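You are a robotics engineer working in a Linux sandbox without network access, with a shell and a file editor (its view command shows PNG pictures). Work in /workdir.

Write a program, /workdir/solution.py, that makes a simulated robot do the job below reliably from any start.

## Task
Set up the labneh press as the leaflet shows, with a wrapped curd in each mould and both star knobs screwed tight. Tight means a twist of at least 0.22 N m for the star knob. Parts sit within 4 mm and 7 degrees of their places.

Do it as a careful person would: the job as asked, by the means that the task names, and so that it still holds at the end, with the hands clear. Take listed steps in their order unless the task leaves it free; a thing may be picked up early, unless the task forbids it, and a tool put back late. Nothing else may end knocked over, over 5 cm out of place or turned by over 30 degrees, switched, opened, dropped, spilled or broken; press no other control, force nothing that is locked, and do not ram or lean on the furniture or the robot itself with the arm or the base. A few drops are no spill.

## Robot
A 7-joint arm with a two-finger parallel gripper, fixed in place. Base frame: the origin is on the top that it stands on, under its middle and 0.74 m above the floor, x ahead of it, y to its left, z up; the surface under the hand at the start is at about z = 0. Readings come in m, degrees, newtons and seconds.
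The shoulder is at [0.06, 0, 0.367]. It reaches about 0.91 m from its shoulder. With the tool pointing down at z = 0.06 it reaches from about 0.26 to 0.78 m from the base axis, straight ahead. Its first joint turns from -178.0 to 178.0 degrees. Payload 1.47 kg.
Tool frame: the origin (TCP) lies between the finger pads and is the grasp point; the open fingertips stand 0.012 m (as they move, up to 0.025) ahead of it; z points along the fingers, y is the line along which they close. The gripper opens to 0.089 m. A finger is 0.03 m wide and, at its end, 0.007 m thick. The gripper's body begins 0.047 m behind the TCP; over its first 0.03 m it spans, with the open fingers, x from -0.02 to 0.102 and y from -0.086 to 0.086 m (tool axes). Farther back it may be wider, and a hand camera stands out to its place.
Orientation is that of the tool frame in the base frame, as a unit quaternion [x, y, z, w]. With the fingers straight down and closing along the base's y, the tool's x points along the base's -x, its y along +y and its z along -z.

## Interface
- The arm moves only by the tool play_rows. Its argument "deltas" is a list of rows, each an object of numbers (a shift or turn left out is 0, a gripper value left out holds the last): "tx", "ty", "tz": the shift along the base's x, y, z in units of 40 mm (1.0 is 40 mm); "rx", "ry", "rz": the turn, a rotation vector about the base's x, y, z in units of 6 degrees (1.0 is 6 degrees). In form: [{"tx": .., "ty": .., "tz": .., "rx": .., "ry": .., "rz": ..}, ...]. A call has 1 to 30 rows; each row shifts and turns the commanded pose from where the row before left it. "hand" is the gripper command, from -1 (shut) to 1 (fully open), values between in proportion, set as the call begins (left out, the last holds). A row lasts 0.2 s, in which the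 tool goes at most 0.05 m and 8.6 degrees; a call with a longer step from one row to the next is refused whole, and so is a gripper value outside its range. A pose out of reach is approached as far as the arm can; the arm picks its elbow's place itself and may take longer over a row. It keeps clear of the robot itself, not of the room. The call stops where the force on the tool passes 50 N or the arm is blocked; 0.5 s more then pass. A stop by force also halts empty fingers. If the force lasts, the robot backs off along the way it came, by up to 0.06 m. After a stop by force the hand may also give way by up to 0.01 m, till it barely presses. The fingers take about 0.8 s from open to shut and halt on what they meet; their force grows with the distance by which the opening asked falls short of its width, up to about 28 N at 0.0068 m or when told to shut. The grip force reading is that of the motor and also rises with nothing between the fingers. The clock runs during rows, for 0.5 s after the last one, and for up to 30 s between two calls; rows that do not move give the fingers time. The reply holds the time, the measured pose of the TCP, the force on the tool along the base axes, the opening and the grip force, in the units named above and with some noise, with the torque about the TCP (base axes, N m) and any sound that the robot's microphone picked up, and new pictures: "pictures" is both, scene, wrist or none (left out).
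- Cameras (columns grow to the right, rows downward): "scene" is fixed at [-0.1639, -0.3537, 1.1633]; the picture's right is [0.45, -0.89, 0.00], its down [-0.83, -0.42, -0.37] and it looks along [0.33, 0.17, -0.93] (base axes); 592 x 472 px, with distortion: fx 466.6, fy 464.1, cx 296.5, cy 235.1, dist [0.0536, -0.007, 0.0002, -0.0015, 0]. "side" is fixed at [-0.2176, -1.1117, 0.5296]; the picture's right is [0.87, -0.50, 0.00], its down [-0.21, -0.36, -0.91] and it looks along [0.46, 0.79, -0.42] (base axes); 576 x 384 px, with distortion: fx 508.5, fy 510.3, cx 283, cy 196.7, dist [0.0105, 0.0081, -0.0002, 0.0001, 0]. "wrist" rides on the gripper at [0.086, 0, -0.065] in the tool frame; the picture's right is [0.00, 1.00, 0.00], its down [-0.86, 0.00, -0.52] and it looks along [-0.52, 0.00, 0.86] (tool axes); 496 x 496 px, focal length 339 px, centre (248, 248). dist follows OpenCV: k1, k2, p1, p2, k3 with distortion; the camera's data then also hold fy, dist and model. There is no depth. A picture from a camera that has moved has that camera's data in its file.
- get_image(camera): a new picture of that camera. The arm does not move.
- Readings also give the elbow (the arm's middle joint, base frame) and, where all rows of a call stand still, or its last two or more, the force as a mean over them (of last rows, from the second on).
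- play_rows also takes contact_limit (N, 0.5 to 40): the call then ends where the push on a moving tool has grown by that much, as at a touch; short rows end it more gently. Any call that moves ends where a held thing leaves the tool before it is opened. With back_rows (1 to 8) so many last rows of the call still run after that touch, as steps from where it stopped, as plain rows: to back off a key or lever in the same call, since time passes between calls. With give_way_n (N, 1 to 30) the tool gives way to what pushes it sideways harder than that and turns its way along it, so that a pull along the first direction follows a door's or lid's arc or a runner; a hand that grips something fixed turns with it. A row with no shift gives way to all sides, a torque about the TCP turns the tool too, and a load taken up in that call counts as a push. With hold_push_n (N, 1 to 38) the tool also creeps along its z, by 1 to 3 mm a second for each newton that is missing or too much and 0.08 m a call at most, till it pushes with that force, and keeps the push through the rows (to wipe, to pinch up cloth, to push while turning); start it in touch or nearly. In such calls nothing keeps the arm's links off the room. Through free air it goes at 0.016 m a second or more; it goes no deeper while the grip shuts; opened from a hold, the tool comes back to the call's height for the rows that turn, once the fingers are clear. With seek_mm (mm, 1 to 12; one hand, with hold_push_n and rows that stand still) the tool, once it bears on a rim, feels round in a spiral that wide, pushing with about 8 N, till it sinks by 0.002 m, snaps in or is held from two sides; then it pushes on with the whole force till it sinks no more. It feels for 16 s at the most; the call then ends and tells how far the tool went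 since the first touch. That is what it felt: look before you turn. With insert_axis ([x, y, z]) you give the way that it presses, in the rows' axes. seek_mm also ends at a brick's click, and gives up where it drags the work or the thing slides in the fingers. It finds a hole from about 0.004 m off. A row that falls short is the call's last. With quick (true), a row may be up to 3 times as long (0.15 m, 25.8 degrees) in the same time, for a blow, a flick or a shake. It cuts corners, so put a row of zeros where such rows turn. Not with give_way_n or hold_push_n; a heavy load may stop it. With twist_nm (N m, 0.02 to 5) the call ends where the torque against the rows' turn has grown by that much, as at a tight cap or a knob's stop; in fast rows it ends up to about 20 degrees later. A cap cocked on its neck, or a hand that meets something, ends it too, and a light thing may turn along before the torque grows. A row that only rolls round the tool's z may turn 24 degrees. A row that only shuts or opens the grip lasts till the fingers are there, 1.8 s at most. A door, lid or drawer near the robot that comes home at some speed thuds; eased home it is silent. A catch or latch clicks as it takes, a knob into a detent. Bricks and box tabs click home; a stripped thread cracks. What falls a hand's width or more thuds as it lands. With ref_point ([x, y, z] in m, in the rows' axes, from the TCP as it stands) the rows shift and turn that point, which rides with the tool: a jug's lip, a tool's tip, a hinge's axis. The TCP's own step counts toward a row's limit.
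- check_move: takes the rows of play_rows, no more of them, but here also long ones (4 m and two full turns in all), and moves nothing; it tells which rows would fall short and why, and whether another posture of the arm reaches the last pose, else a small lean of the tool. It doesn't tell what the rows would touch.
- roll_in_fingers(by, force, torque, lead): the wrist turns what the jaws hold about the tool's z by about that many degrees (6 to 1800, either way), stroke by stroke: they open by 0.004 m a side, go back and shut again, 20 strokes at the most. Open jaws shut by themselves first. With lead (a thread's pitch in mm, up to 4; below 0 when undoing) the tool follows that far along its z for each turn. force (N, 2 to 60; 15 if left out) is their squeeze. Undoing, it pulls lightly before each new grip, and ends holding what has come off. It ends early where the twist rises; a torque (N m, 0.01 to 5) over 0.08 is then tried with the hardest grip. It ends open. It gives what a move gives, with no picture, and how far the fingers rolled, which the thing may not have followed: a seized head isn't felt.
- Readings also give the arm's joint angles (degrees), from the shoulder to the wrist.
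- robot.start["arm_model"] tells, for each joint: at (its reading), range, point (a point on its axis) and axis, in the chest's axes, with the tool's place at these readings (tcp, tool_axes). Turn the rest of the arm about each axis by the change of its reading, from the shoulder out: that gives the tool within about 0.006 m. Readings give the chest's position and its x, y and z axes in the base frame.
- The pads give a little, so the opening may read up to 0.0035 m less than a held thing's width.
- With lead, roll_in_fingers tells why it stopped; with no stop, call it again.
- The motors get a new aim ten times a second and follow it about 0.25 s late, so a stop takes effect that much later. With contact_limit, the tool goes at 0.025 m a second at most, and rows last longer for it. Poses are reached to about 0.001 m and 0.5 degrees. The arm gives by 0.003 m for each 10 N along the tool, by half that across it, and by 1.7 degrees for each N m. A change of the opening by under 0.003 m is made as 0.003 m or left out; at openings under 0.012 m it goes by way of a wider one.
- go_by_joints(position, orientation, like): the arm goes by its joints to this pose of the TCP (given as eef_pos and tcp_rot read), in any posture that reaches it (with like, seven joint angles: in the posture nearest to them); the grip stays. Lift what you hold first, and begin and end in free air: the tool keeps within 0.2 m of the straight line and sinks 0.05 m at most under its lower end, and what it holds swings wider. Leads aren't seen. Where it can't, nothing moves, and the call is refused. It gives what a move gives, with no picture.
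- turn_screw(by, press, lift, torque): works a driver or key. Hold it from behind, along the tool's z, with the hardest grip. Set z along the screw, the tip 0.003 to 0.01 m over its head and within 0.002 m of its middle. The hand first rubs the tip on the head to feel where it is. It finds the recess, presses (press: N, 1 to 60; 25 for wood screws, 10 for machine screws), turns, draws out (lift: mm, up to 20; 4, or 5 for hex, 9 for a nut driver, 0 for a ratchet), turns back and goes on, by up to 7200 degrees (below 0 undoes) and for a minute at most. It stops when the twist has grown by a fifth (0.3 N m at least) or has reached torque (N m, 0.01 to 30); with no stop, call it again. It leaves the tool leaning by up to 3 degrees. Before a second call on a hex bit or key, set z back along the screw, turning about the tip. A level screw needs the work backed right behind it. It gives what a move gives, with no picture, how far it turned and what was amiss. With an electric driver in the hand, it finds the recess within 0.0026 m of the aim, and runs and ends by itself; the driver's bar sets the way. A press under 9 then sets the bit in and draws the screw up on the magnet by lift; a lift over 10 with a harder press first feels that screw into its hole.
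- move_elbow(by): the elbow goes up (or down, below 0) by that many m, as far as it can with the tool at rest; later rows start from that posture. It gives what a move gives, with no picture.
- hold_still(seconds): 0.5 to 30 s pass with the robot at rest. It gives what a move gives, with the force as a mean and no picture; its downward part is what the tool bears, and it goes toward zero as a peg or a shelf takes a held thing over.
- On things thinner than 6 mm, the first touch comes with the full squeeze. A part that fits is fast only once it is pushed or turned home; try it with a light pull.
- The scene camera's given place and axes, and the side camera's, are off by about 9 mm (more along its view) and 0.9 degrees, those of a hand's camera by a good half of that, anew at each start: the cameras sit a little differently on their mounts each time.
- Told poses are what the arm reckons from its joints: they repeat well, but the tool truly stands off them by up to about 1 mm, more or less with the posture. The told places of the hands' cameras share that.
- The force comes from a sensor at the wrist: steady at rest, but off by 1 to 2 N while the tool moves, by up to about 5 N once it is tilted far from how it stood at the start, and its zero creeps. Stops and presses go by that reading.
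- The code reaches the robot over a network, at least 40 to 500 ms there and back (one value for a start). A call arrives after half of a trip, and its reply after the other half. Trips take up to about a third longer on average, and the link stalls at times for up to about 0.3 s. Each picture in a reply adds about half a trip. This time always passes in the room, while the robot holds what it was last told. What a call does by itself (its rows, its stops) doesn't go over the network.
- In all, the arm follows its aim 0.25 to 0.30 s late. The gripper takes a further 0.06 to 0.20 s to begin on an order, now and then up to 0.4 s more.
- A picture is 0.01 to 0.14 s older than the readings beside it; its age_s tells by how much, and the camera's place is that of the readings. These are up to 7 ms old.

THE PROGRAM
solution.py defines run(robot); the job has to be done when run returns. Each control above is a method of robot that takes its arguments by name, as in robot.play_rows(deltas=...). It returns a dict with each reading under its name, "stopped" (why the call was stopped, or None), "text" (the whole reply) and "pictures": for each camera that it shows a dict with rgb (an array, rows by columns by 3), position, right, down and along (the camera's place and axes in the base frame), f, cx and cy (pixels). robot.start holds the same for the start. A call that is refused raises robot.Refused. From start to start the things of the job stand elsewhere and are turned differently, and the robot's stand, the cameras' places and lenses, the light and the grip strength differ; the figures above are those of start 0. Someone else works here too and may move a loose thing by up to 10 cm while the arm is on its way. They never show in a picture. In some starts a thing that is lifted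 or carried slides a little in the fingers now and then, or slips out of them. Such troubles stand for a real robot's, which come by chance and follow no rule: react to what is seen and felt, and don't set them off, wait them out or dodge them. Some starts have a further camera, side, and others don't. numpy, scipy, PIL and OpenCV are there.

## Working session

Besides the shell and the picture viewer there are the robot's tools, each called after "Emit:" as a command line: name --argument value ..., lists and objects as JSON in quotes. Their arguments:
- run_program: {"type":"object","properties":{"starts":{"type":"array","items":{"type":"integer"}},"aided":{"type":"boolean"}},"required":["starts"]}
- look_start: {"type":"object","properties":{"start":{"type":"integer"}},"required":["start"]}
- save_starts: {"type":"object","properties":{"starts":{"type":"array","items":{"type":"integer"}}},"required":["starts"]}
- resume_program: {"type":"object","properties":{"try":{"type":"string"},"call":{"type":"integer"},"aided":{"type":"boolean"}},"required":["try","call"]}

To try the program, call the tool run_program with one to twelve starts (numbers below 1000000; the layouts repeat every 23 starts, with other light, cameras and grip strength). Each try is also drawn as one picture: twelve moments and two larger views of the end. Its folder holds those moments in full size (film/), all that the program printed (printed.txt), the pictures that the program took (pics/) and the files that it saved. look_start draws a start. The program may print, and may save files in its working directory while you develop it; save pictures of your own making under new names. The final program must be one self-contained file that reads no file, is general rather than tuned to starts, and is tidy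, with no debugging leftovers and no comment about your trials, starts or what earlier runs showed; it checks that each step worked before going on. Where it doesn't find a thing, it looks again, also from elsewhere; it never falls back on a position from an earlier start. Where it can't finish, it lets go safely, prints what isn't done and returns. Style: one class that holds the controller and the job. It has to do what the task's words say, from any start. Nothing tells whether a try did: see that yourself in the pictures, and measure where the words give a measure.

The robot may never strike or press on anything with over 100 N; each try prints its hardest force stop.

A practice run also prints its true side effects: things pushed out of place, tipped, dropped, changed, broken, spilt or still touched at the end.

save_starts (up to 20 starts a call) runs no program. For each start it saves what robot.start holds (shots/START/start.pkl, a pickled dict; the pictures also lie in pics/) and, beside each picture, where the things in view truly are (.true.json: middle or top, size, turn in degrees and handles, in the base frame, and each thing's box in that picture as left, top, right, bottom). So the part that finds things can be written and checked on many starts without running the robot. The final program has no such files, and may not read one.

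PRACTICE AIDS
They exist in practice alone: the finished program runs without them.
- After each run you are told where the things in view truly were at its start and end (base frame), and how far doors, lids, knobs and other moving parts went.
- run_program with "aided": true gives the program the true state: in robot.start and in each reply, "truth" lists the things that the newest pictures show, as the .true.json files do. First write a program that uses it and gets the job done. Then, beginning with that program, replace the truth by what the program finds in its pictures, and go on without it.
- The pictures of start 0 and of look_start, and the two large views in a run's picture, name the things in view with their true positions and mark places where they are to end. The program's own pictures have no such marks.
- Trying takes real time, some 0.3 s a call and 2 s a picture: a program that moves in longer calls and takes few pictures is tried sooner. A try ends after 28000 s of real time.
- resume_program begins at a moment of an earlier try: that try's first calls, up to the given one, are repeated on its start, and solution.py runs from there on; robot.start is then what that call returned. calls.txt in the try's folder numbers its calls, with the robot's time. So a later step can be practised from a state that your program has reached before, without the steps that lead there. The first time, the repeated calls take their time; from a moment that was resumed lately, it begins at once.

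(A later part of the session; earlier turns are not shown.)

View /tmp/m.png

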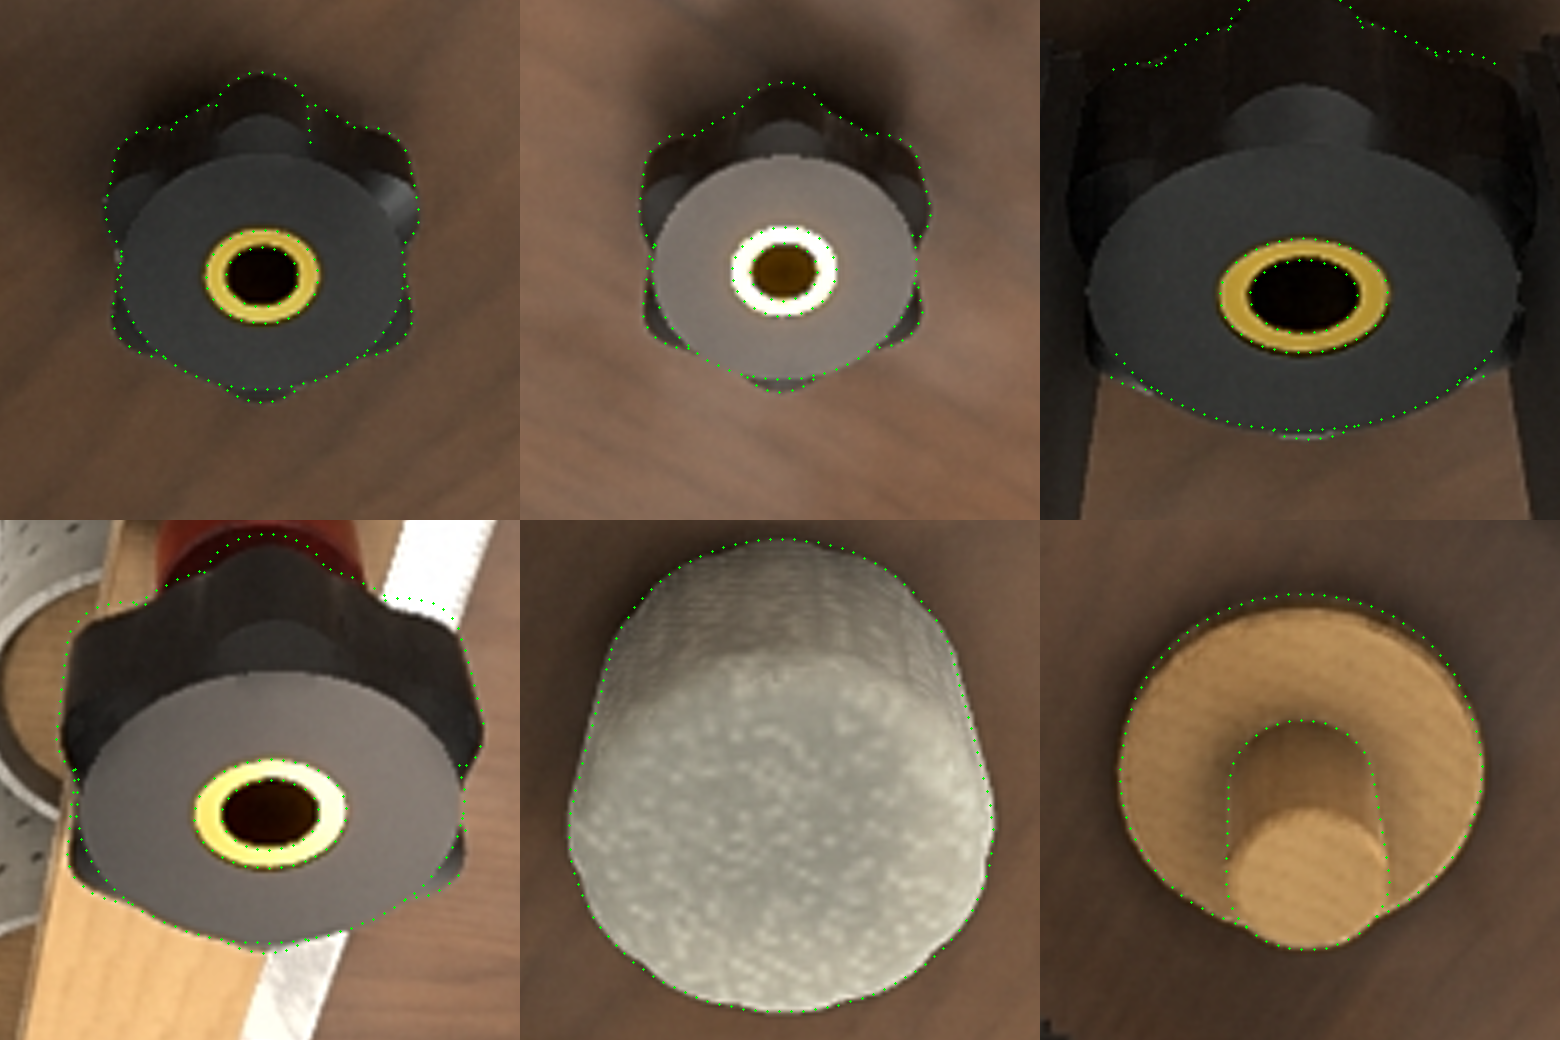

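```bash
cd /workdir && cat build.sh && wc -l p*.py && cat p1_geo.py
```

```text
#!/bin/bash
# usage: build.sh [extra files appended after the final program]
cd /workdir
cat p1_geo.py p2_see.py p3_move.py p4_job.py "$@" > solution.py && python3 -m py_compile solution.py
  256 p1_geo.py
  313 p2_see.py
  134 p3_move.py
  413 p4_job.py
 1116 total
"""Sets up the labneh press in the leaflet's order: tray, moulds, curds, plungers, bar, collars, star knobs.

Things are found in the wrist camera's pictures by colour and measured by fitting their known
outlines to the edges there. Poses are 4 x 4 matrices in the base frame, in metres and degrees;
a thing's own frame has its origin in the middle of its underside.
"""
from functools import lru_cache
from itertools import cycle, islice, product
from types import SimpleNamespace

import cv2
import numpy as np
from scipy.ndimage import map_coordinates
from scipy.spatial import ConvexHull
from scipy.spatial.transform import Rotation


def frame(place=(0, 0, 0), turn=(0, 0, 0)):
    """The pose with this origin and this rotation vector."""
    pose = np.eye(4)
    pose[:3, :3] = Rotation.from_rotvec(np.array(turn, float), degrees=True).as_matrix()
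    pose[:3, 3] = place
    return pose


def shifted(pose, shift):
    return frame(shift) @ pose


def apply(pose, points):
    return np.asarray(points) @ pose[:3, :3].T + pose[:3, 3]


def turn_between(first, second):
    return Rotation.from_matrix(second[:3, :3] @ first[:3, :3].T).as_rotvec(degrees=True)


def distance(first, second):
    return np.linalg.norm(first[:3, 3] - second[:3, 3])


def yaw_of(pose):
    return np.degrees(np.arctan2(pose[1, 0] - pose[0, 1], pose[0, 0] + pose[1, 1]))


def tilt_of(pose):
    return np.degrees(np.arccos(np.clip(pose[2, 2], -1, 1)))


def wrap(angle, period=360):
    return (angle + period / 2) % period - period / 2


def ring(radius, z, x=0.0, y=0.0, count=40):
    angles = np.arange(count) * 2 * np.pi / count
    return np.c_[x + radius * np.cos(angles), y + radius * np.sin(angles), np.full(count, z)]


def oblong(length, width, z, corner=0.0003):
    points = ring(corner, z, count=16) @ frame(turn=(0, 0, 11.25))[:3, :3].T
    points[:, :2] += np.sign(points[:, :2]) * [length / 2 - corner, width / 2 - corner]
    return points


def block(xs, ys, zs):
    return np.array(list(product(xs, ys, zs)), float)


def solid(*layers):
    """The convex body round these points: its corners and its faces (normal, offset)."""
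    corners = np.concatenate(layers)
    faces = ConvexHull(corners).equations
    return SimpleNamespace(corners=corners, faces=faces[np.unique(faces.round(5), axis=0, return_index=True)[1]])


def rounded(radius, low, high, bevel, x=0.0, y=0.0, count=40):
    """A cylinder with bevelled edges."""
    layers = ((radius - bevel, low), (radius, low + bevel), (radius, high - bevel), (radius - bevel, high))
    return solid(*(ring(r, z, x, y, count) for r, z in layers))


def skin(body, step):
    """Points about a step apart all over a convex body."""
    low, high = body.corners.min(0), body.corners.max(0)
    points = block(*(np.linspace(a, b, int((b - a) / step) + 2) for a, b in zip(low, high)))
    for _ in range(3):
        beyond = points @ body.faces[:, :3].T + body.faces[:, 3]
        depth = beyond.max(1)
        points = points - body.faces[beyond.argmax(1), :3] * np.maximum(depth, 0)[:, None]
    return points[depth > -0.5 * step]


def shape(colours, solids, rims=(), period=None, hollow=False):
    """A kind of thing. Rims are sharp edges seen from above; period is the turn that leaves it the same."""
    corners = np.concatenate([body.corners for body in solids])
    return SimpleNamespace(colours=colours, solids=solids, rims=rims, period=period, hollow=hollow, corners=corners,
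                           height=corners[:, 2].max(), radius=np.hypot(*corners[:, :2].T).max(),
                           skin=np.concatenate([skin(body, 0.008 + np.ptp(corners) / 50) for body in solids]))


HIDDEN, WOOD, DARK, LIGHT, TAN, RED = range(6)

SLAB_TOP = 0.024
ROD_X, ROD_TOP = 0.1, 0.145
SEAT_X, TRAY_WALL_Y, FLOOR = 0.038, 0.0415, 0.004
BAR_Z, COLLAR_Z, KNOB_Z, KNOB_ON_Z = 0.106, 0.124, 0.134, 0.142

SHAPES = {
    "base": shape((LIGHT,), [
        solid(oblong(0.247, 0.127, 0, 0.002), oblong(0.25, 0.13, 0.0015, 0.003),
              oblong(0.25, 0.13, SLAB_TOP - 0.0015, 0.003), oblong(0.247, 0.127, SLAB_TOP, 0.002)),
        *(rounded(0.004, SLAB_TOP, ROD_TOP, 0.001, x, count=16) for x in (-ROD_X, ROD_X))], period=180),
    "tray": shape((LIGHT, DARK), [solid(oblong(0.156, 0.081, 0, 0.008), oblong(0.16, 0.085, 0.003, 0.01),
                                        oblong(0.16, 0.085, 0.02, 0.01))],
                  [oblong(0.1568, 0.0818, 0.0206, 0.0085),
                   *(ring(radius, 0.01, x) for radius in (0.0308, 0.034) for x in (-SEAT_X, SEAT_X))],
                  period=180, hollow=True),
    "mould": shape((LIGHT, DARK), [rounded(0.029, 0, 0.056, 0.0002)], [ring(0.027, 0.056)], hollow=True),
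    "curd": shape((LIGHT,), [rounded(0.0242, 0, 0.04, 0.0025)]),
    "plunger": shape((TAN,), [rounded(0.025, 0, 0.008, 0.0007), rounded(0.01, 0.0075, 0.034, 0.0006, count=24)]),
    "bar": shape((TAN,), [solid(block((-0.12, 0.12), (-0.015, 0.015), (0, 0.018)))],
                 [ring(0.0047, 0.018, x, count=20) for x in (-ROD_X, ROD_X)], period=180),
    "collar": shape((RED,), [rounded(0.011, 0, 0.01, 0.0003)], [ring(0.0045, 0.01, count=24)]),
    "knob": shape((DARK,), [rounded(0.0162, 0.008, 0.022, 0.0002), rounded(0.009, 0, 0.009, 0.0002, count=16),
                            *(rounded(0.0055, 0.008, 0.021, 0.0008, x, y, 16) for x, y, _ in ring(0.014, 0, count=6))],
                  [ring(0.0064, 0.022, count=24), ring(0.0041, 0.022, count=24)], period=60),
    "slate": shape((DARK,), [solid(oblong(0.15, 0.085, 0, 0.002), oblong(0.15, 0.085, 0.008, 0.002))], period=180),
    "leaflet": shape((LIGHT, DARK), [solid(block((-0.21, 0.21), (-0.0965, 0.0965), (0,)),
                                           block((-0.21, 0.21), (0.05,), (0.265,)))], period=360),
}
SQUEEZED_CURD = shape((LIGHT,), [solid(SHAPES["curd"].corners * [1, 0.885, 1])])
COUNTS = dict(base=1, leaflet=1, tray=1, bar=1, slate=1, mould=2, curd=2, plunger=2, collar=2, knob=2)

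STAND = [solid(block((-0.13, 0.14), (-0.125, 0.225), (0.068, 0.1))), rounded(0.105, 0, 0.07, 0.001, count=16),
         rounded(0.06, 0.1, 0.43, 0.001, 0.06, count=16)]
CAMERA = frame((0.086, 0, -0.0645), (0, -31.1, 0)) @ frame(turn=(0, 0, 90))
DOWN = frame(turn=(180, 0, 0))
OPEN = 0.089


def tip_lead(gap):
    """How far the fingertips, which swing on links, stand ahead of the TCP at this opening."""
    return np.sqrt(0.055 ** 2 - (gap / 2 - 0.009) ** 2) - 0.0295


@lru_cache(maxsize=None)
def hand_model(gap_mm):
    """The fingers as bodies, and points all over the hand with the room each needs, in the tool frame."""
    half, tip = gap_mm / 2000, tip_lead(gap_mm / 1000)
    width = (-0.015, 0.015)
    pieces = [block(width, (half, half + 0.0072), (tip - 0.018, tip)),
              block(width, (half, half + 0.011), (tip - 0.04, tip - 0.018)),
              np.r_[block((-0.017, 0.017), (half, half + 0.016), (tip - 0.04, tip - 0.052)),
                    block((-0.018, 0.018), (half / 2, 0.06 + 0.58 * half), (-0.06, -0.1))]]
    fingers = [solid(piece * [1, side, 1]) for piece in pieces for side in (1, -1)]
    parts = [(skin(finger, 0.007), 0.0) for finger in fingers]
    parts += [(skin(solid(block((-0.02, 0.102), (-0.024, 0.024), (-0.047, -0.095))), 0.011), 0.004),
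              (skin(rounded(0.043, -0.29, -0.077, 0.001, count=12), 0.016), 0.008)]
    return SimpleNamespace(fingers=fingers, points=np.concatenate([points for points, _ in parts]),
                           room=np.concatenate([np.full(len(points), room) for points, room in parts]))


SHOULDER = np.array([0.06, 0, 0.367])
ROOM = 0.015


def from_polar(key):
    """The tool's pose for: radius and bearing from the first joint, height, spin, sideways and inward lean."""
    radius, bearing, z, spin, side, inward = key
    return (frame((SHOULDER[0], 0, 0), (0, 0, bearing)) @ frame((radius, 0, z), (side, inward, 0))
            @ frame(turn=(0, 0, spin)) @ DOWN)


def to_polar(pose):
    x, y, z = pose[:3, 3]
    bearing = np.degrees(np.arctan2(y, x - SHOULDER[0]))
    local = frame(turn=(0, 0, -bearing)) @ pose @ DOWN
    hinge = np.cross((0, 0, 1), local[:3, 2])
    lean = hinge * tilt_of(local) / (np.linalg.norm(hinge) + 1e-12)
    return np.array([np.hypot(x - SHOULDER[0], y), bearing, z, yaw_of(frame(turn=-lean) @ local), *lean[:2]])


def line(start, end, step, turn_step=6.0):
    """Poses along the straight way from one pose to another, without the first."""
    turn = turn_between(start, end)
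    count = int(max(distance(start, end) / step, np.linalg.norm(turn) / turn_step)) + 1
    return [frame(start[:3, 3] + (end - start)[:3, 3] * share, turn * share) @ shifted(start, -start[:3, 3])
            for share in np.arange(1, count + 1) / count]


def arc(first, second, step=0.035, turn_step=7.0):
    """Poses along the way round the first joint from one polar key to another, without the first."""
    change = second - first
    length = np.linalg.norm([change[0], change[2], np.radians(change[1]) * max(first[0], second[0])])
    turn = max(abs(change[1] + change[3]), abs(change[1]), abs(change[3])) + np.hypot(*change[4:])
    count = int(max(length / step, turn / turn_step)) + 1
    return [from_polar(first + change * share) for share in np.arange(1, count + 1) / count]


def wrist_of(tool):
    """Where the sixth joint lies, offset from the tool's axis toward the shoulder."""
    place = apply(tool, (0, 0, -0.247))
    inward = SHOULDER - place
    inward -= tool[:3, 2] * (inward @ tool[:3, 2])
    return place + 0.076 * inward / np.linalg.norm(inward)


def handling(width, opening, tip, yaws, rise, play, spot=(0, 0), drop=0.0):
    """How a kind of part is handled.

    It is taken where it is width wide, by fingers that come with this opening, at one of these yaws,
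    with their tips this high on it and at this spot from its middle. It clears its seat when it is
    rise above it, counts as seated within play of it, and is let go drop above it.
    """
    return SimpleNamespace(width=width, opening=opening, tip=tip, yaws=yaws, rise=rise, play=play, spot=spot, drop=drop)


ALL_ROUND = range(0, 360, 15)
PARTS = {
    "tray": handling(0.003, 0.016, 0.0105, (0, 180), 0.012, 0.0025, spot=(0, TRAY_WALL_Y)),
    "mould": handling(0.058, 0.078, 0.03, ALL_ROUND, 0.018, 0.0035),
    "curd": handling(0.0485, 0.068, 0.024, ALL_ROUND, 0.052, 0.004, drop=0.03),
    "plunger": handling(0.02, 0.044, 0.016, ALL_ROUND, 0.012, 0.004),
    "bar": handling(0.03, 0.05, 0.003, (0, 180), ROD_TOP - BAR_Z, 0.004, spot=(0.02, 0)),
    "collar": handling(0.022, 0.04, 0.002, ALL_ROUND, ROD_TOP - COLLAR_Z, 0.003),
    "knob": handling(0.0355, 0.056, 0.006, range(0, 360, 60), ROD_TOP - KNOB_ON_Z, 0.0015),
}
CURD_SQUEEZE = 0.008
PITCH = 0.00125
TWIST = 0.34

SURVEY = ([(0.485, bearing, 0.4, 0, 0, -36) for bearing in (80, 35, -10, -55, -100)]
          + [(0.33, bearing, 0.33, 0, 0, -10) for bearing in (-90, -35, 10, 60)])
ELBOW_UP = (0, -38, 0, 158, 0, 60, 0)
WRIST_OVER = ((95, -45, -68, 145, 135, -65, -125), (-95, -45, 68, 145, -135, -65, 125))


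def new_thing(kind, pose):
    return SimpleNamespace(kind=kind, form=SHAPES[kind], pose=pose, placed=False, troubles=0)


class Trouble(Exception):
    """A step did not go as it should."""


class LabnehPress:
    """The controller and the job."""

    def __init__(self, robot):
        self.robot = robot
        self.arm = SimpleNamespace(**{name: np.array(value) for name, value in robot.start["arm_model"].items()})
        self.mount = CAMERA.copy()
        self.wood_tone = np.array([0.26, 0.23, 4.5])
        self.things, self.room, self.held = [], [], None
        self.read(robot.start)
```

```bash
cd /workdir && cat p2_see.py
```

```text
    # ------------------------------------------------------------------ pictures

    def digest(self, picture, place, gap):
        """A wrist picture with the tool's pose, its edges and a colour class for each pixel."""
        tool = np.eye(4)
        axes = Rotation.from_matrix(np.c_[picture["right"], picture["down"], picture["along"]]).as_matrix()
        tool[:3, :3], tool[:3, 3] = axes @ CAMERA[:3, :3].T, place
        image = cv2.GaussianBlur(picture["rgb"].astype(np.float32), (0, 0), 0.7)
        view = SimpleNamespace(tool=tool, gap=gap, image=image, focal=picture["f"],
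                               centre=np.array([picture["cx"], picture["cy"]]) - 0.5)
        logs = np.log(cv2.GaussianBlur(image, (0, 0), 0.7) + 4)
        tone = np.dstack([logs[..., 0] - logs[..., 1], logs[..., 1] - logs[..., 2], logs.mean(2)])
        red, yellow = tone[..., 0], tone[..., 1]
        brown = (red > 0.14) & (red < 0.5) & (yellow > 0.03) & (yellow < red + 0.06)
        if brown.mean() > 0.04:
            self.wood_tone = np.median(tone[brown], axis=0)
        red, yellow, light = np.moveaxis(tone - self.wood_tone, 2, 0)
        view.classes = np.select([red - yellow > 0.2, (yellow - red > 0.11) & (yellow > 0), red > -0.14, light > 0.28],
                                 [RED, TAN, WOOD, LIGHT], DARK).astype(np.uint8)
        bodies = [apply(tool, finger.corners) for finger in hand_model(round(gap * 1000)).fingers]
        hidden = np.zeros_like(view.classes)
        for corners in bodies + [STAND[0].corners]:
            self.paint(hidden, view, corners)
        view.classes[cv2.dilate(hidden, np.ones((7, 7), np.uint8)) > 0] = HIDDEN
        across, down = (cv2.Sobel(image, cv2.CV_32F, dx, 1 - dx) / 8 for dx in (1, 0))
        tensor = np.dstack([(across * across).sum(2), (across * down).sum(2), (down * down).sum(2)])
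        view.tensor = cv2.GaussianBlur(tensor, (0, 0), 1.0)
        return view

    def project(self, view, points):
        camera = view.tool @ self.mount
        local = (points - camera[:3, 3]) @ camera[:3, :3]
        return local[..., :2] / np.maximum(local[..., 2:], 0.01) * view.focal + view.centre

    def paint(self, mask, view, corners):
        """Marks the part of the picture that a convex body covers."""
        pixels = np.clip(self.project(view, corners), -5000, 5000).astype(np.int32)
        cv2.fillConvexPoly(mask, cv2.convexHull(pixels), 1)

    @staticmethod
    def classes_at(view, pixels):
        pixels = np.clip(pixels, -9, 9999).astype(np.float32)
        return cv2.remap(view.classes, pixels[..., 0], pixels[..., 1], cv2.INTER_NEAREST, borderValue=HIDDEN)

    # ------------------------------------------------------------------ outlines

    def outline(self, thing, pose, view, others=()):
        """Visible points of a thing's silhouette and rims, in its own frame, with their normals in the picture."""
        form = thing.form
        eye = (view.tool @ self.mount)[:3, 3]
        loops = [body.corners[cv2.convexHull(self.project(view, apply(pose, body.corners)).astype(np.float32),
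                                             returnPoints=False)[:, 0]] for body in form.solids]
        if (eye - apply(pose, (0, 0, form.height))) @ pose[:3, 2] > 0:
            loops += form.rims
        points, normals, owners = [], [], []
        for index, loop in enumerate(loops):
            loop = np.r_[loop, loop[:1]]
            pixels = self.project(view, apply(pose, loop))
            steps = np.diff(pixels, axis=0)
            run = np.r_[0, np.cumsum(np.linalg.norm(steps, axis=1) + 1e-9)]
            marks = np.linspace(0, run[-1], int(np.clip(run[-1] / 3, 12, 260)), endpoint=False) + 0.01
            legs = np.searchsorted(run, marks).clip(1, len(steps)) - 1
            points.append(np.stack([np.interp(marks, run, loop[:, k]) for k in range(3)], 1))
            normals.append(steps[legs, ::-1] * [1, -1] / np.diff(run)[legs, None])
            owners.append(np.full(len(marks), index))
        points, normals, owners = map(np.concatenate, (points, normals, owners))
        world = apply(pose, points)
        seen = self.classes_at(view, self.project(view, world)[None])[0] != HIDDEN
        for index, body in enumerate(form.solids):
            seen &= (owners == index) | ~self.blocks(body, form.hollow, pose, world, eye)
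        for other in others:
            for body in other.form.solids:
                seen &= ~self.blocks(body, other.form.hollow, other.pose, world, eye)
        return points[seen], normals[seen], seen.mean()

    @staticmethod
    def blocks(body, hollow, pose, points, eye):
        """Which of the points a convex body hides from the eye. A hollow one is open at the top."""
        back = np.linalg.inv(pose)
        near = apply(back, points) @ body.faces[:, :3].T + body.faces[:, 3] + 0.0002
        far = apply(back, eye) @ body.faces[:, :3].T + body.faces[:, 3]
        crossing = near / np.where(abs(near - far) < 1e-9, 1e-9, near - far)
        enter = np.where(far < near, crossing, 0).max(1).clip(0)
        leave = np.where(far > near, crossing, 1)
        through_top = hollow & (enter == 0) & (body.faces[leave.argmin(1), 2] > 0.6)
        return (enter < leave.min(1).clip(max=1)) & ~through_top

    @staticmethod
    def nudged(pose, pivot, axes, step):
        """The pose shifted and turned about a pivot by a step given along these axes."""
        return frame(pivot + axes @ step[:3], axes @ step[3:]) @ shifted(pose, -pivot)

    def sweep(self, thing, pose, views, ranges, axes=np.eye(3), others=()):
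        """Of the poses on a grid of steps round this one, the one that lies best on edges, and how well."""
        steps = np.array(list(product(*ranges)), float)
        pivot = apply(pose, (0, 0, thing.form.height / 2))
        turns = Rotation.from_rotvec(steps[:, 3:] @ axes.T, degrees=True).as_matrix()
        scores, count = np.zeros(len(steps)), 1
        for view in views:
            points, normals, _ = self.outline(thing, pose, view, others)
            if len(points) < 10:
                continue
            every = len(points) // 150 + 1
            arms, (nx, ny) = apply(pose, points[::every]) - pivot, normals[::every].T
            moved = arms @ turns.transpose(0, 2, 1) + (pivot + steps[:, :3] @ axes.T)[:, None]
            pixels = np.clip(self.project(view, moved), -9, 9999).astype(np.float32)
            tensor = cv2.remap(view.tensor, pixels[..., 0], pixels[..., 1], cv2.INTER_LINEAR)
            strength = np.sqrt((tensor * np.c_[nx * nx, 2 * nx * ny, ny * ny]).sum(2).clip(0))
            scores += (strength / (strength + 10)).sum(1)
            count += len(arms)
        size = (abs(steps) / (abs(steps).max(0) + 1e-9)).max(1)
        best = np.argmax(scores * (1 - 0.04 * size) - 1e-6 * size)
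        return self.nudged(pose, pivot, axes, steps[best]), scores[best] / count

    @staticmethod
    def find_edges(view, pixels, normals, reach):
        """How far along each normal the nearest clear edge lies, and whether there is one."""
        offsets = np.arange(-reach - 1, reach + 1.01, 0.5)
        lines = pixels[:, None] + offsets[:, None] * normals[:, None]
        colours = np.dstack([map_coordinates(view.image[..., k], [lines[..., 1], lines[..., 0]], order=1,
                                             mode="nearest") for k in range(3)])
        slope = np.linalg.norm(colours[:, 2:] - colours[:, :-2], axis=2)
        before, at, after = slope[:, :-2], slope[:, 1:-1], slope[:, 2:]
        offsets = offsets[2:-2]
        merit = np.where((at >= before) & (at > after) & (at > 6), at / (1 + (offsets / reach) ** 2), 0)
        best = np.arange(len(pixels)), merit.argmax(1)
        bend = np.minimum(before[best] - 2 * at[best] + after[best], -1e-6)
        return offsets[best[1]] + 0.25 * (before[best] - after[best]) / bend, merit[best] > 0

    def fit(self, thing, pose, views, spread, axes=np.eye(3), others=(), reaches=(4, 3, 2, 2), calibrate=False):
        """Draws a thing's outline onto the edges. Returns the pose and the share of the outline that lies on one.

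        spread says how far the pose may be off, along and about the axes. With calibrate, the
        camera's place on the hand is fitted as well.
        """
        spread = np.r_[spread, np.array([0.006] * 3 + [0.8] * 3) * calibrate] + 1e-8
        total, support = np.zeros(12), 0.0
        for reach in reaches:
            pivot = apply(pose, (0, 0, thing.form.height / 2))
            slopes, errors, count = [], [], 0
            for view in views:
                points, normals, _ = self.outline(thing, pose, view, others)
                if len(points) < 10:
                    continue
                count += len(points)
                world, camera = apply(pose, points), view.tool @ self.mount
                offsets, found = self.find_edges(view, self.project(view, world), normals, reach)
                local = (world - camera[:3, 3]) @ camera[:3, :3]
                pull = np.c_[normals, -(normals * local[:, :2]).sum(1) / local[:, 2]] * view.focal / local[:, 2:]
                push = pull @ camera[:3, :3].T
                slopes.append(np.c_[push @ axes, np.radians(np.cross(world - pivot, push) @ axes),
                                    -pull, -np.radians(np.cross(local, pull))][found])
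                errors.append(offsets[found])
            if sum(map(len, errors)) < 10:
                return pose, 0.0
            slopes, errors = np.concatenate(slopes) * spread, np.concatenate(errors)
            step = np.zeros(12)
            for scale in (reach, reach / 2, reach / 4, reach / 4):
                weighted = slopes.T * 0.3 / (1 + ((errors - slopes @ step) / scale) ** 2)
                step = np.linalg.solve(weighted @ slopes + np.eye(12), weighted @ errors - total)
            support = np.sum(abs(errors - slopes @ step) < 1.0) / count
            total += step
            step = step * spread
            pose = self.nudged(pose, pivot, axes, step[:6])
            self.mount = self.mount @ frame(step[6:9], step[9:])
        return pose, support

    def colour_match(self, thing, pose, views, others=()):
        """The share of the thing's silhouette that has its colour, and how much of that colour lies round it."""
        form, inside, around = thing.form, [], []
        for view in views:
            mask, hidden = np.zeros_like(view.classes), (view.classes == HIDDEN).astype(np.uint8)
            for body in form.solids:
                self.paint(mask, view, apply(pose, body.corners))
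            for other in others:
                if other.pose[2, 3] > pose[2, 3] + 0.001:
                    for body in other.form.solids:
                        self.paint(hidden, view, apply(other.pose, body.corners))
            band = cv2.dilate(mask, np.ones((11, 11), np.uint8)) - cv2.dilate(mask, np.ones((5, 5), np.uint8))
            for pixels, region in ((inside, mask), (around, band)):
                pixels.append(np.isin(view.classes[(region > 0) & (hidden == 0)], form.colours))
        return tuple(np.concatenate(pixels).sum() / (sum(map(len, pixels)) + 1) for pixels in (inside, around))

    # ------------------------------------------------------------------ finding things

    def top_map(self, views, z, cell, middle, span):
        """For each cell of a level grid, how many views see each colour class there."""
        ticks = np.arange(-span, span, cell)
        xs, ys = np.meshgrid(middle[0] + ticks, middle[1] + ticks)
        grid = np.dstack([xs, ys, np.full_like(xs, z)])
        votes = np.zeros((*xs.shape, 6), np.float32)
        for view in views:
            votes += np.eye(6, dtype=np.float32)[self.classes_at(view, self.project(view, grid))]
        votes[..., HIDDEN] = 0
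        return grid, votes / np.maximum(votes.sum(2, keepdims=True), 1)

    def find_table(self, views):
        """The corners of the wooden top."""
        grid, votes = self.top_map(views, 0, 0.005, (0.3, 0), 0.95)
        wood = cv2.morphologyEx((votes[..., WOOD] > 0.3).astype(np.uint8), cv2.MORPH_OPEN, np.ones((5, 5), np.uint8))
        _, labels, stats, _ = cv2.connectedComponentsWithStats(wood)
        points = grid[labels == 1 + stats[1:, cv2.CC_STAT_AREA].argmax()][:, :2].astype(np.float32)
        self.table = cv2.approxPolyDP(cv2.convexHull(points), 0.012, True)[:, 0]

    def inset(self, place):
        """How far a place lies within the table's edge."""
        return cv2.pointPolygonTest(self.table, (float(place[0]), float(place[1])), True)

    def blobs(self, kind, views, middle, span):
        """Poses at which a patch of the kind's colour and size stands out from what lies round it."""
        form = SHAPES[kind]
        body = form.solids[0]
        cell = float(np.clip(form.radius / 14, 0.002, 0.008))
        z = 0 if kind == "leaflet" else body.corners[:, 2].mean()
        grid, votes = self.top_map(views, z, cell, middle, span)
        colour, known = votes[..., list(form.colours)].sum(2), votes.sum(2)
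        half, rim = int(form.radius / cell) + 8, 9
        yaws = np.arange(0, 180, 6) if form.radius > 0.05 else [0]
        scores = []
        for yaw in yaws:
            inner = np.zeros((2 * half + 1,) * 2, np.float32)
            corners = apply(frame(turn=(0, 0, yaw)), body.corners)[:, :2] / cell + half
            cv2.fillConvexPoly(inner, cv2.convexHull(corners.round().astype(np.int32)), 1)
            outer = cv2.dilate(inner, cv2.getStructuringElement(cv2.MORPH_ELLIPSE, (rim + 4,) * 2))
            outer -= cv2.dilate(inner, np.ones((3, 3), np.uint8))
            shares = [cv2.filter2D(colour, -1, k) / np.maximum(cv2.filter2D(known, -1, k), 0.6 * k.sum())
                      for k in (inner, outer)]
            scores.append(shares[0] - shares[1])
        score, turn = np.max(scores, axis=0), np.argmax(scores, axis=0)
        peaks = np.argwhere((score > 0.25) & (score >= cv2.dilate(score, np.ones((half,) * 2, np.uint8))))
        peaks = sorted(map(tuple, peaks), key=lambda peak: -score[peak])
        margin = -0.03 if kind == "leaflet" else 0.005
        return [frame((*grid[peak][:2], 0), (0, 0, yaws[turn[peak]])) for peak in peaks
                if self.inset(grid[peak]) > margin][:8]

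    def neighbours(self, thing):
        """The things that may hide part of this one."""
        if self.held:
            self.held.pose = self.tool @ self.held.in_hand
        return [other for other in self.things if other is not thing and other.kind not in ("leaflet", "slate")
                and distance(other.pose, thing.pose) < 0.08 + other.form.radius + thing.form.radius]

    def measure(self, thing, views, slack=0.008):
        """Measures a thing that is near its believed pose. Returns the pose and a quality from 0 to 1."""
        form, pose, others = thing.form, thing.pose, self.neighbours(thing)
        views = [view for view in views if self.outline(thing, pose, view, others)[2] > 0.12]
        if not views:
            return pose, 0.0
        shifts = np.linspace(-slack, slack, 17)
        yaws = np.arange(-4, 4.1, 1) if form.radius > 0.05 else [0]
        starts = [pose @ frame(turn=(0, 0, yaw)) for yaw in (range(-30, 30, 10) if form.period == 60 else [0])]
        pose = max((self.sweep(thing, start, views, (shifts, shifts, [0], [0], [0], yaws), others=others)
                    for start in starts), key=lambda swept: swept[1])[0]
        return self.rate(thing, pose, views, (0.005, 0.005, 0, 0, 0, 5 * bool(form.period)), others)

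    def rate(self, thing, pose, views, spread, others):
        """The fitted pose, and a quality from how its outline and colour agree with the views."""
        pose, support = self.fit(thing, pose, views, spread, others=others)
        inside, around = self.colour_match(thing, pose, views, others)
        on_wood = pose[2, 3] < 0.015 and thing.kind != "leaflet"
        return pose, support * inside * (1 - around * on_wood)

    def measure_askew(self, thing, views, tilts):
        """Measures a thing that may lie higher or lower than believed, at any of these tilts."""
        form, others = thing.form, self.neighbours(thing)
        middle, steps = frame((0, 0, form.height / 2)), np.linspace(-0.012, 0.012, 9)
        level = frame((thing.pose @ middle)[:3, 3], (0, 0, yaw_of(thing.pose)))
        turns = [turn for tilt in tilts for turn in ring(tilt, 0, count=1 + int(14 * np.sin(np.radians(tilt)) ** 0.5))]
        swept = sorted((self.sweep(thing, level @ frame(turn=turn) @ np.linalg.inv(middle), views,
                                   (steps, steps, steps, [0], [0], [0]), others=others) for turn in turns),
                       key=lambda result: -result[1])
        spread = (0.004, 0.004, 0.004, 10, 10, 10 * bool(form.period))
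        pose, quality = max((self.rate(thing, self.fit(thing, pose, views, spread, pose[:3, :3], others, (6, 5, 4))[0],
                                       views, spread, others) for pose, _ in swept[:4]), key=lambda result: result[1])
        if tilt_of(pose) < 3.5:
            pose = frame(pose[:3, 3], (0, 0, yaw_of(pose)))
        return shifted(pose, (0, 0, -min(0.0, apply(pose, form.corners)[:, 2].min()))), quality

    def detect(self, kinds, views, middle=(0.3, 0), span=0.9, slack=0.008):
        """Things of these kinds that the views show standing on the table, the surest first."""
        found = []
        for kind in kinds:
            for pose in self.blobs(kind, views, middle, span):
                if kind == "leaflet" and pose[:2, 1] @ pose[:2, 3] < 0:
                    pose = pose @ frame(turn=(0, 0, 180))
                thing = new_thing(kind, pose)
                if not self.taken(thing):
                    thing.pose, thing.quality = self.measure(thing, views, 0.024 if kind == "leaflet" else slack)
                    found.append(thing)
        return sorted(found, key=lambda thing: -thing.quality)

    @staticmethod
    def overlaps(first, second, margin=0.0):
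        """Whether either thing's middle lies over the other, or with a margin, whether they come that near."""
        def depth(over, under):
            footprint = cv2.convexHull(apply(under.pose, under.form.corners)[:, :2].astype(np.float32))
            inside = cv2.pointPolygonTest(footprint, tuple(map(float, over.pose[:2, 3])), True)
            return inside + (margin and margin + min(over.form.radius, 0.03))
        return max(depth(first, second), depth(second, first)) > 0

    def taken(self, thing):
        """Whether a thing would stand where a known one does."""
        return any(self.overlaps(thing, other) for other in self.things if {thing.kind, other.kind} != {"slate", "curd"})

    def all_of(self, kind):
        return [thing for thing in self.things if thing.kind == kind]

    def take_stock(self, kinds, views, **where):
        """Adds what the views show of these kinds to the known things."""
        for thing in self.detect([kind for kind in kinds if len(self.all_of(kind)) < COUNTS[kind]], views, **where):
            if thing.quality > 0.2 and len(self.all_of(thing.kind)) < COUNTS[thing.kind] and not self.taken(thing):
                self.things.append(thing)
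```

```bash
cd /workdir && cat p3_move.py
```

```text
    # ------------------------------------------------------------------ moving

    def read(self, reply):
        self.reply, self.gap = reply, reply["finger_gap"]
        self.tool = frame(reply["eef_pos"], Rotation.from_quat(reply["tcp_rot"]).as_rotvec(degrees=True))
        return reply

    def play(self, rows, **options):
        return self.read(self.robot.play_rows(deltas=rows, **options))

    def rows(self, poses):
        """The rows that lead from where the tool is through these poses."""
        steps = [np.r_[(after - before)[:3, 3] / 0.04, turn_between(before, after) / 6]
                 for before, after in zip([self.tool, *poses], poses)]
        return [dict(zip(("tx", "ty", "tz", "rx", "ry", "rz"), step.tolist())) for step in steps]

    def follow(self, poses, **options):
        """Goes through the poses and comes to rest. Returns why it was stopped, if it was."""
        for first in range(0, len(poses), 27):
            stopped = self.play(self.rows(poses[first:first + 27]) + [{}] * 3, **options)["stopped"]
            if stopped:
                return stopped
        return None

    def move(self, pose, step=0.02, **options):
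        return self.follow(line(self.tool, pose, step), **options)

    def set_gap(self, gap):
        self.play([{}], hand=float(np.clip(2 * gap / OPEN - 1, -1, 1)))

    def look(self):
        reply = self.play([{}], pictures="wrist")
        return self.digest(reply["pictures"]["wrist"], self.tool[:3, 3], self.gap)

    def clearance(self, tool, gap, load=None, skip=()):
        """The least room between the room's things and the hand at this pose, with its load."""
        hand = hand_model(round(gap * 1000))
        points, needs = [[wrist_of(tool)], apply(tool, hand.points)], [[0.065], hand.room]
        if load:
            points.append(apply(tool @ load.in_hand, load.form.skin))
            needs.append(np.zeros(len(points[-1])))
        points, needs = np.concatenate(points), np.concatenate(needs)
        bodies = [(thing.pose, body) for thing in self.things if not any(thing is other for other in (self.held, *skip))
                  for body in thing.form.solids] + [(np.eye(4), body) for body in STAND + self.room]
        least = 0.05
        for pose, body in bodies:
            corners = apply(pose, body.corners)
            near = np.maximum(corners.min(0) - points, points - corners.max(0)).max(1) - needs < least
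            near[0] &= body is not STAND[-1]  # the arm itself keeps its wrist off its column
            if near.any():
                beyond = (points[near] - pose[:3, 3]) @ pose[:3, :3] @ body.faces[:, :3].T + body.faces[:, 3]
                least = min(least, (beyond.max(1) - needs[near]).min())
        return least

    def lowest(self, tool, gap, load=None):
        """The height of the lowest point of the hand and its load."""
        low = apply(tool, hand_model(round(gap * 1000)).points)[:, 2].min()
        return min(low, apply(tool @ load.in_hand, load.form.corners)[:, 2].min()) if load else low

    def route(self, goal):
        """The lowest clear way to a pose, round the first joint, or None."""
        start, end = to_polar(self.tool), to_polar(goal)
        start[3] = wrap(start[3] + self.reply["joint angles"][6]) - self.reply["joint angles"][6]
        ways = [[start, end]] if distance(self.tool, goal) < 0.06 else []
        for floor in np.arange(0.07, 0.33, 0.035):
            tops = [key + np.eye(6)[2] * max(0.0, floor - self.lowest(from_polar(key), self.gap, self.held))
                    for key in (start, end)]
            for nearest in (0.24, 0.32):
                inner = [np.r_[np.clip(top[0], nearest, 0.62), top[1:]] for top in tops]
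                ways += [[start, *inner, end], [start, tops[0], *inner, tops[1], end]]
        for keys in ways:
            poses = [pose for first, second in zip(keys, keys[1:]) if abs(second - first).max() > 1e-6
                     for pose in arc(first, second)] or [goal]
            steps = (pose for before, after in zip([self.tool, *poses], poses) for pose in line(before, after, 0.02))
            if all(self.clearance(pose, self.gap, self.held)
                   > min(ROOM, 0.12 * distance(pose, self.tool), 0.12 * distance(pose, goal)) for pose in steps):
                return poses
        return None

    def reaches(self, poses, further=()):
        """Whether the arm can follow a way and then go straight on through some more poses."""
        poses = poses[::-(len(poses) // 26 + 1)][::-1] + list(further)
        return "would fall short" not in self.robot.check_move(deltas=self.rows(poses))

    def travel(self, goal, further=()):
        """Goes to a pose if there is a clear way and the further poses can be reached from it."""
        poses = self.route(goal)
        if not poses or not self.reaches(poses, further):
            return False
        stopped = self.follow(poses)
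        if stopped:
            raise Trouble(f"the arm was stopped on its way: {stopped}")
        return True

    def tool_at(self, joints):
        """The tool's pose at these joint angles."""
        arm, pose = self.arm, frame(SHOULDER * [0, 0, 1])
        for point, axis, change in zip(arm.point, arm.axis, joints - arm.at):
            pose = pose @ frame(point, axis * change) @ frame(-point)
        return pose @ frame(arm.tcp, Rotation.from_matrix(arm.tool_axes.T).as_rotvec(degrees=True))

    def take_posture(self, joints, bearing):
        """Changes the arm's posture, high over the table at this bearing."""
        gate = from_polar((0.27, bearing, 0.27, 0, 0, 0))
        if not self.travel(gate):
            return False
        try:
            self.read(self.robot.go_by_joints(position=gate[:3, 3].tolist(), like=[bearing + joints[0], *joints[1:]],
                                              orientation=Rotation.from_matrix(gate[:3, :3]).as_quat().tolist()))
        except self.robot.Refused:
            return False
        self.play([{}] * 2)
        return True

    def travel_to_one(self, options, what):
        """Goes to the first option that can be reached, in another posture if need be.

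        An option begins with a pose and the poses that have to be reachable from there.
        """
        if options:
            radius, bearing = to_polar(options[0][0])[:2]
            wrist_over = abs(self.reply["joint angles"][4]) > 90
            for posture in (None, ELBOW_UP, *WRIST_OVER)[int(wrist_over and radius > 0.26):4 if radius < 0.3 else 2]:
                if posture is None or self.take_posture(posture, bearing):
                    for option in options:
                        if self.travel(*option[:2]):
                            return option
        raise Trouble(f"{what} is out of reach")

    def eye_pose(self, target, reach, spin, inward=0.0):
        """The tool's pose from which the camera looks at a point from this far."""
        pose = from_polar((0, to_polar(frame(target))[1], 0, spin, 0, inward))
        return shifted(pose, target - apply(pose @ self.mount, (0, 0, reach)))
```

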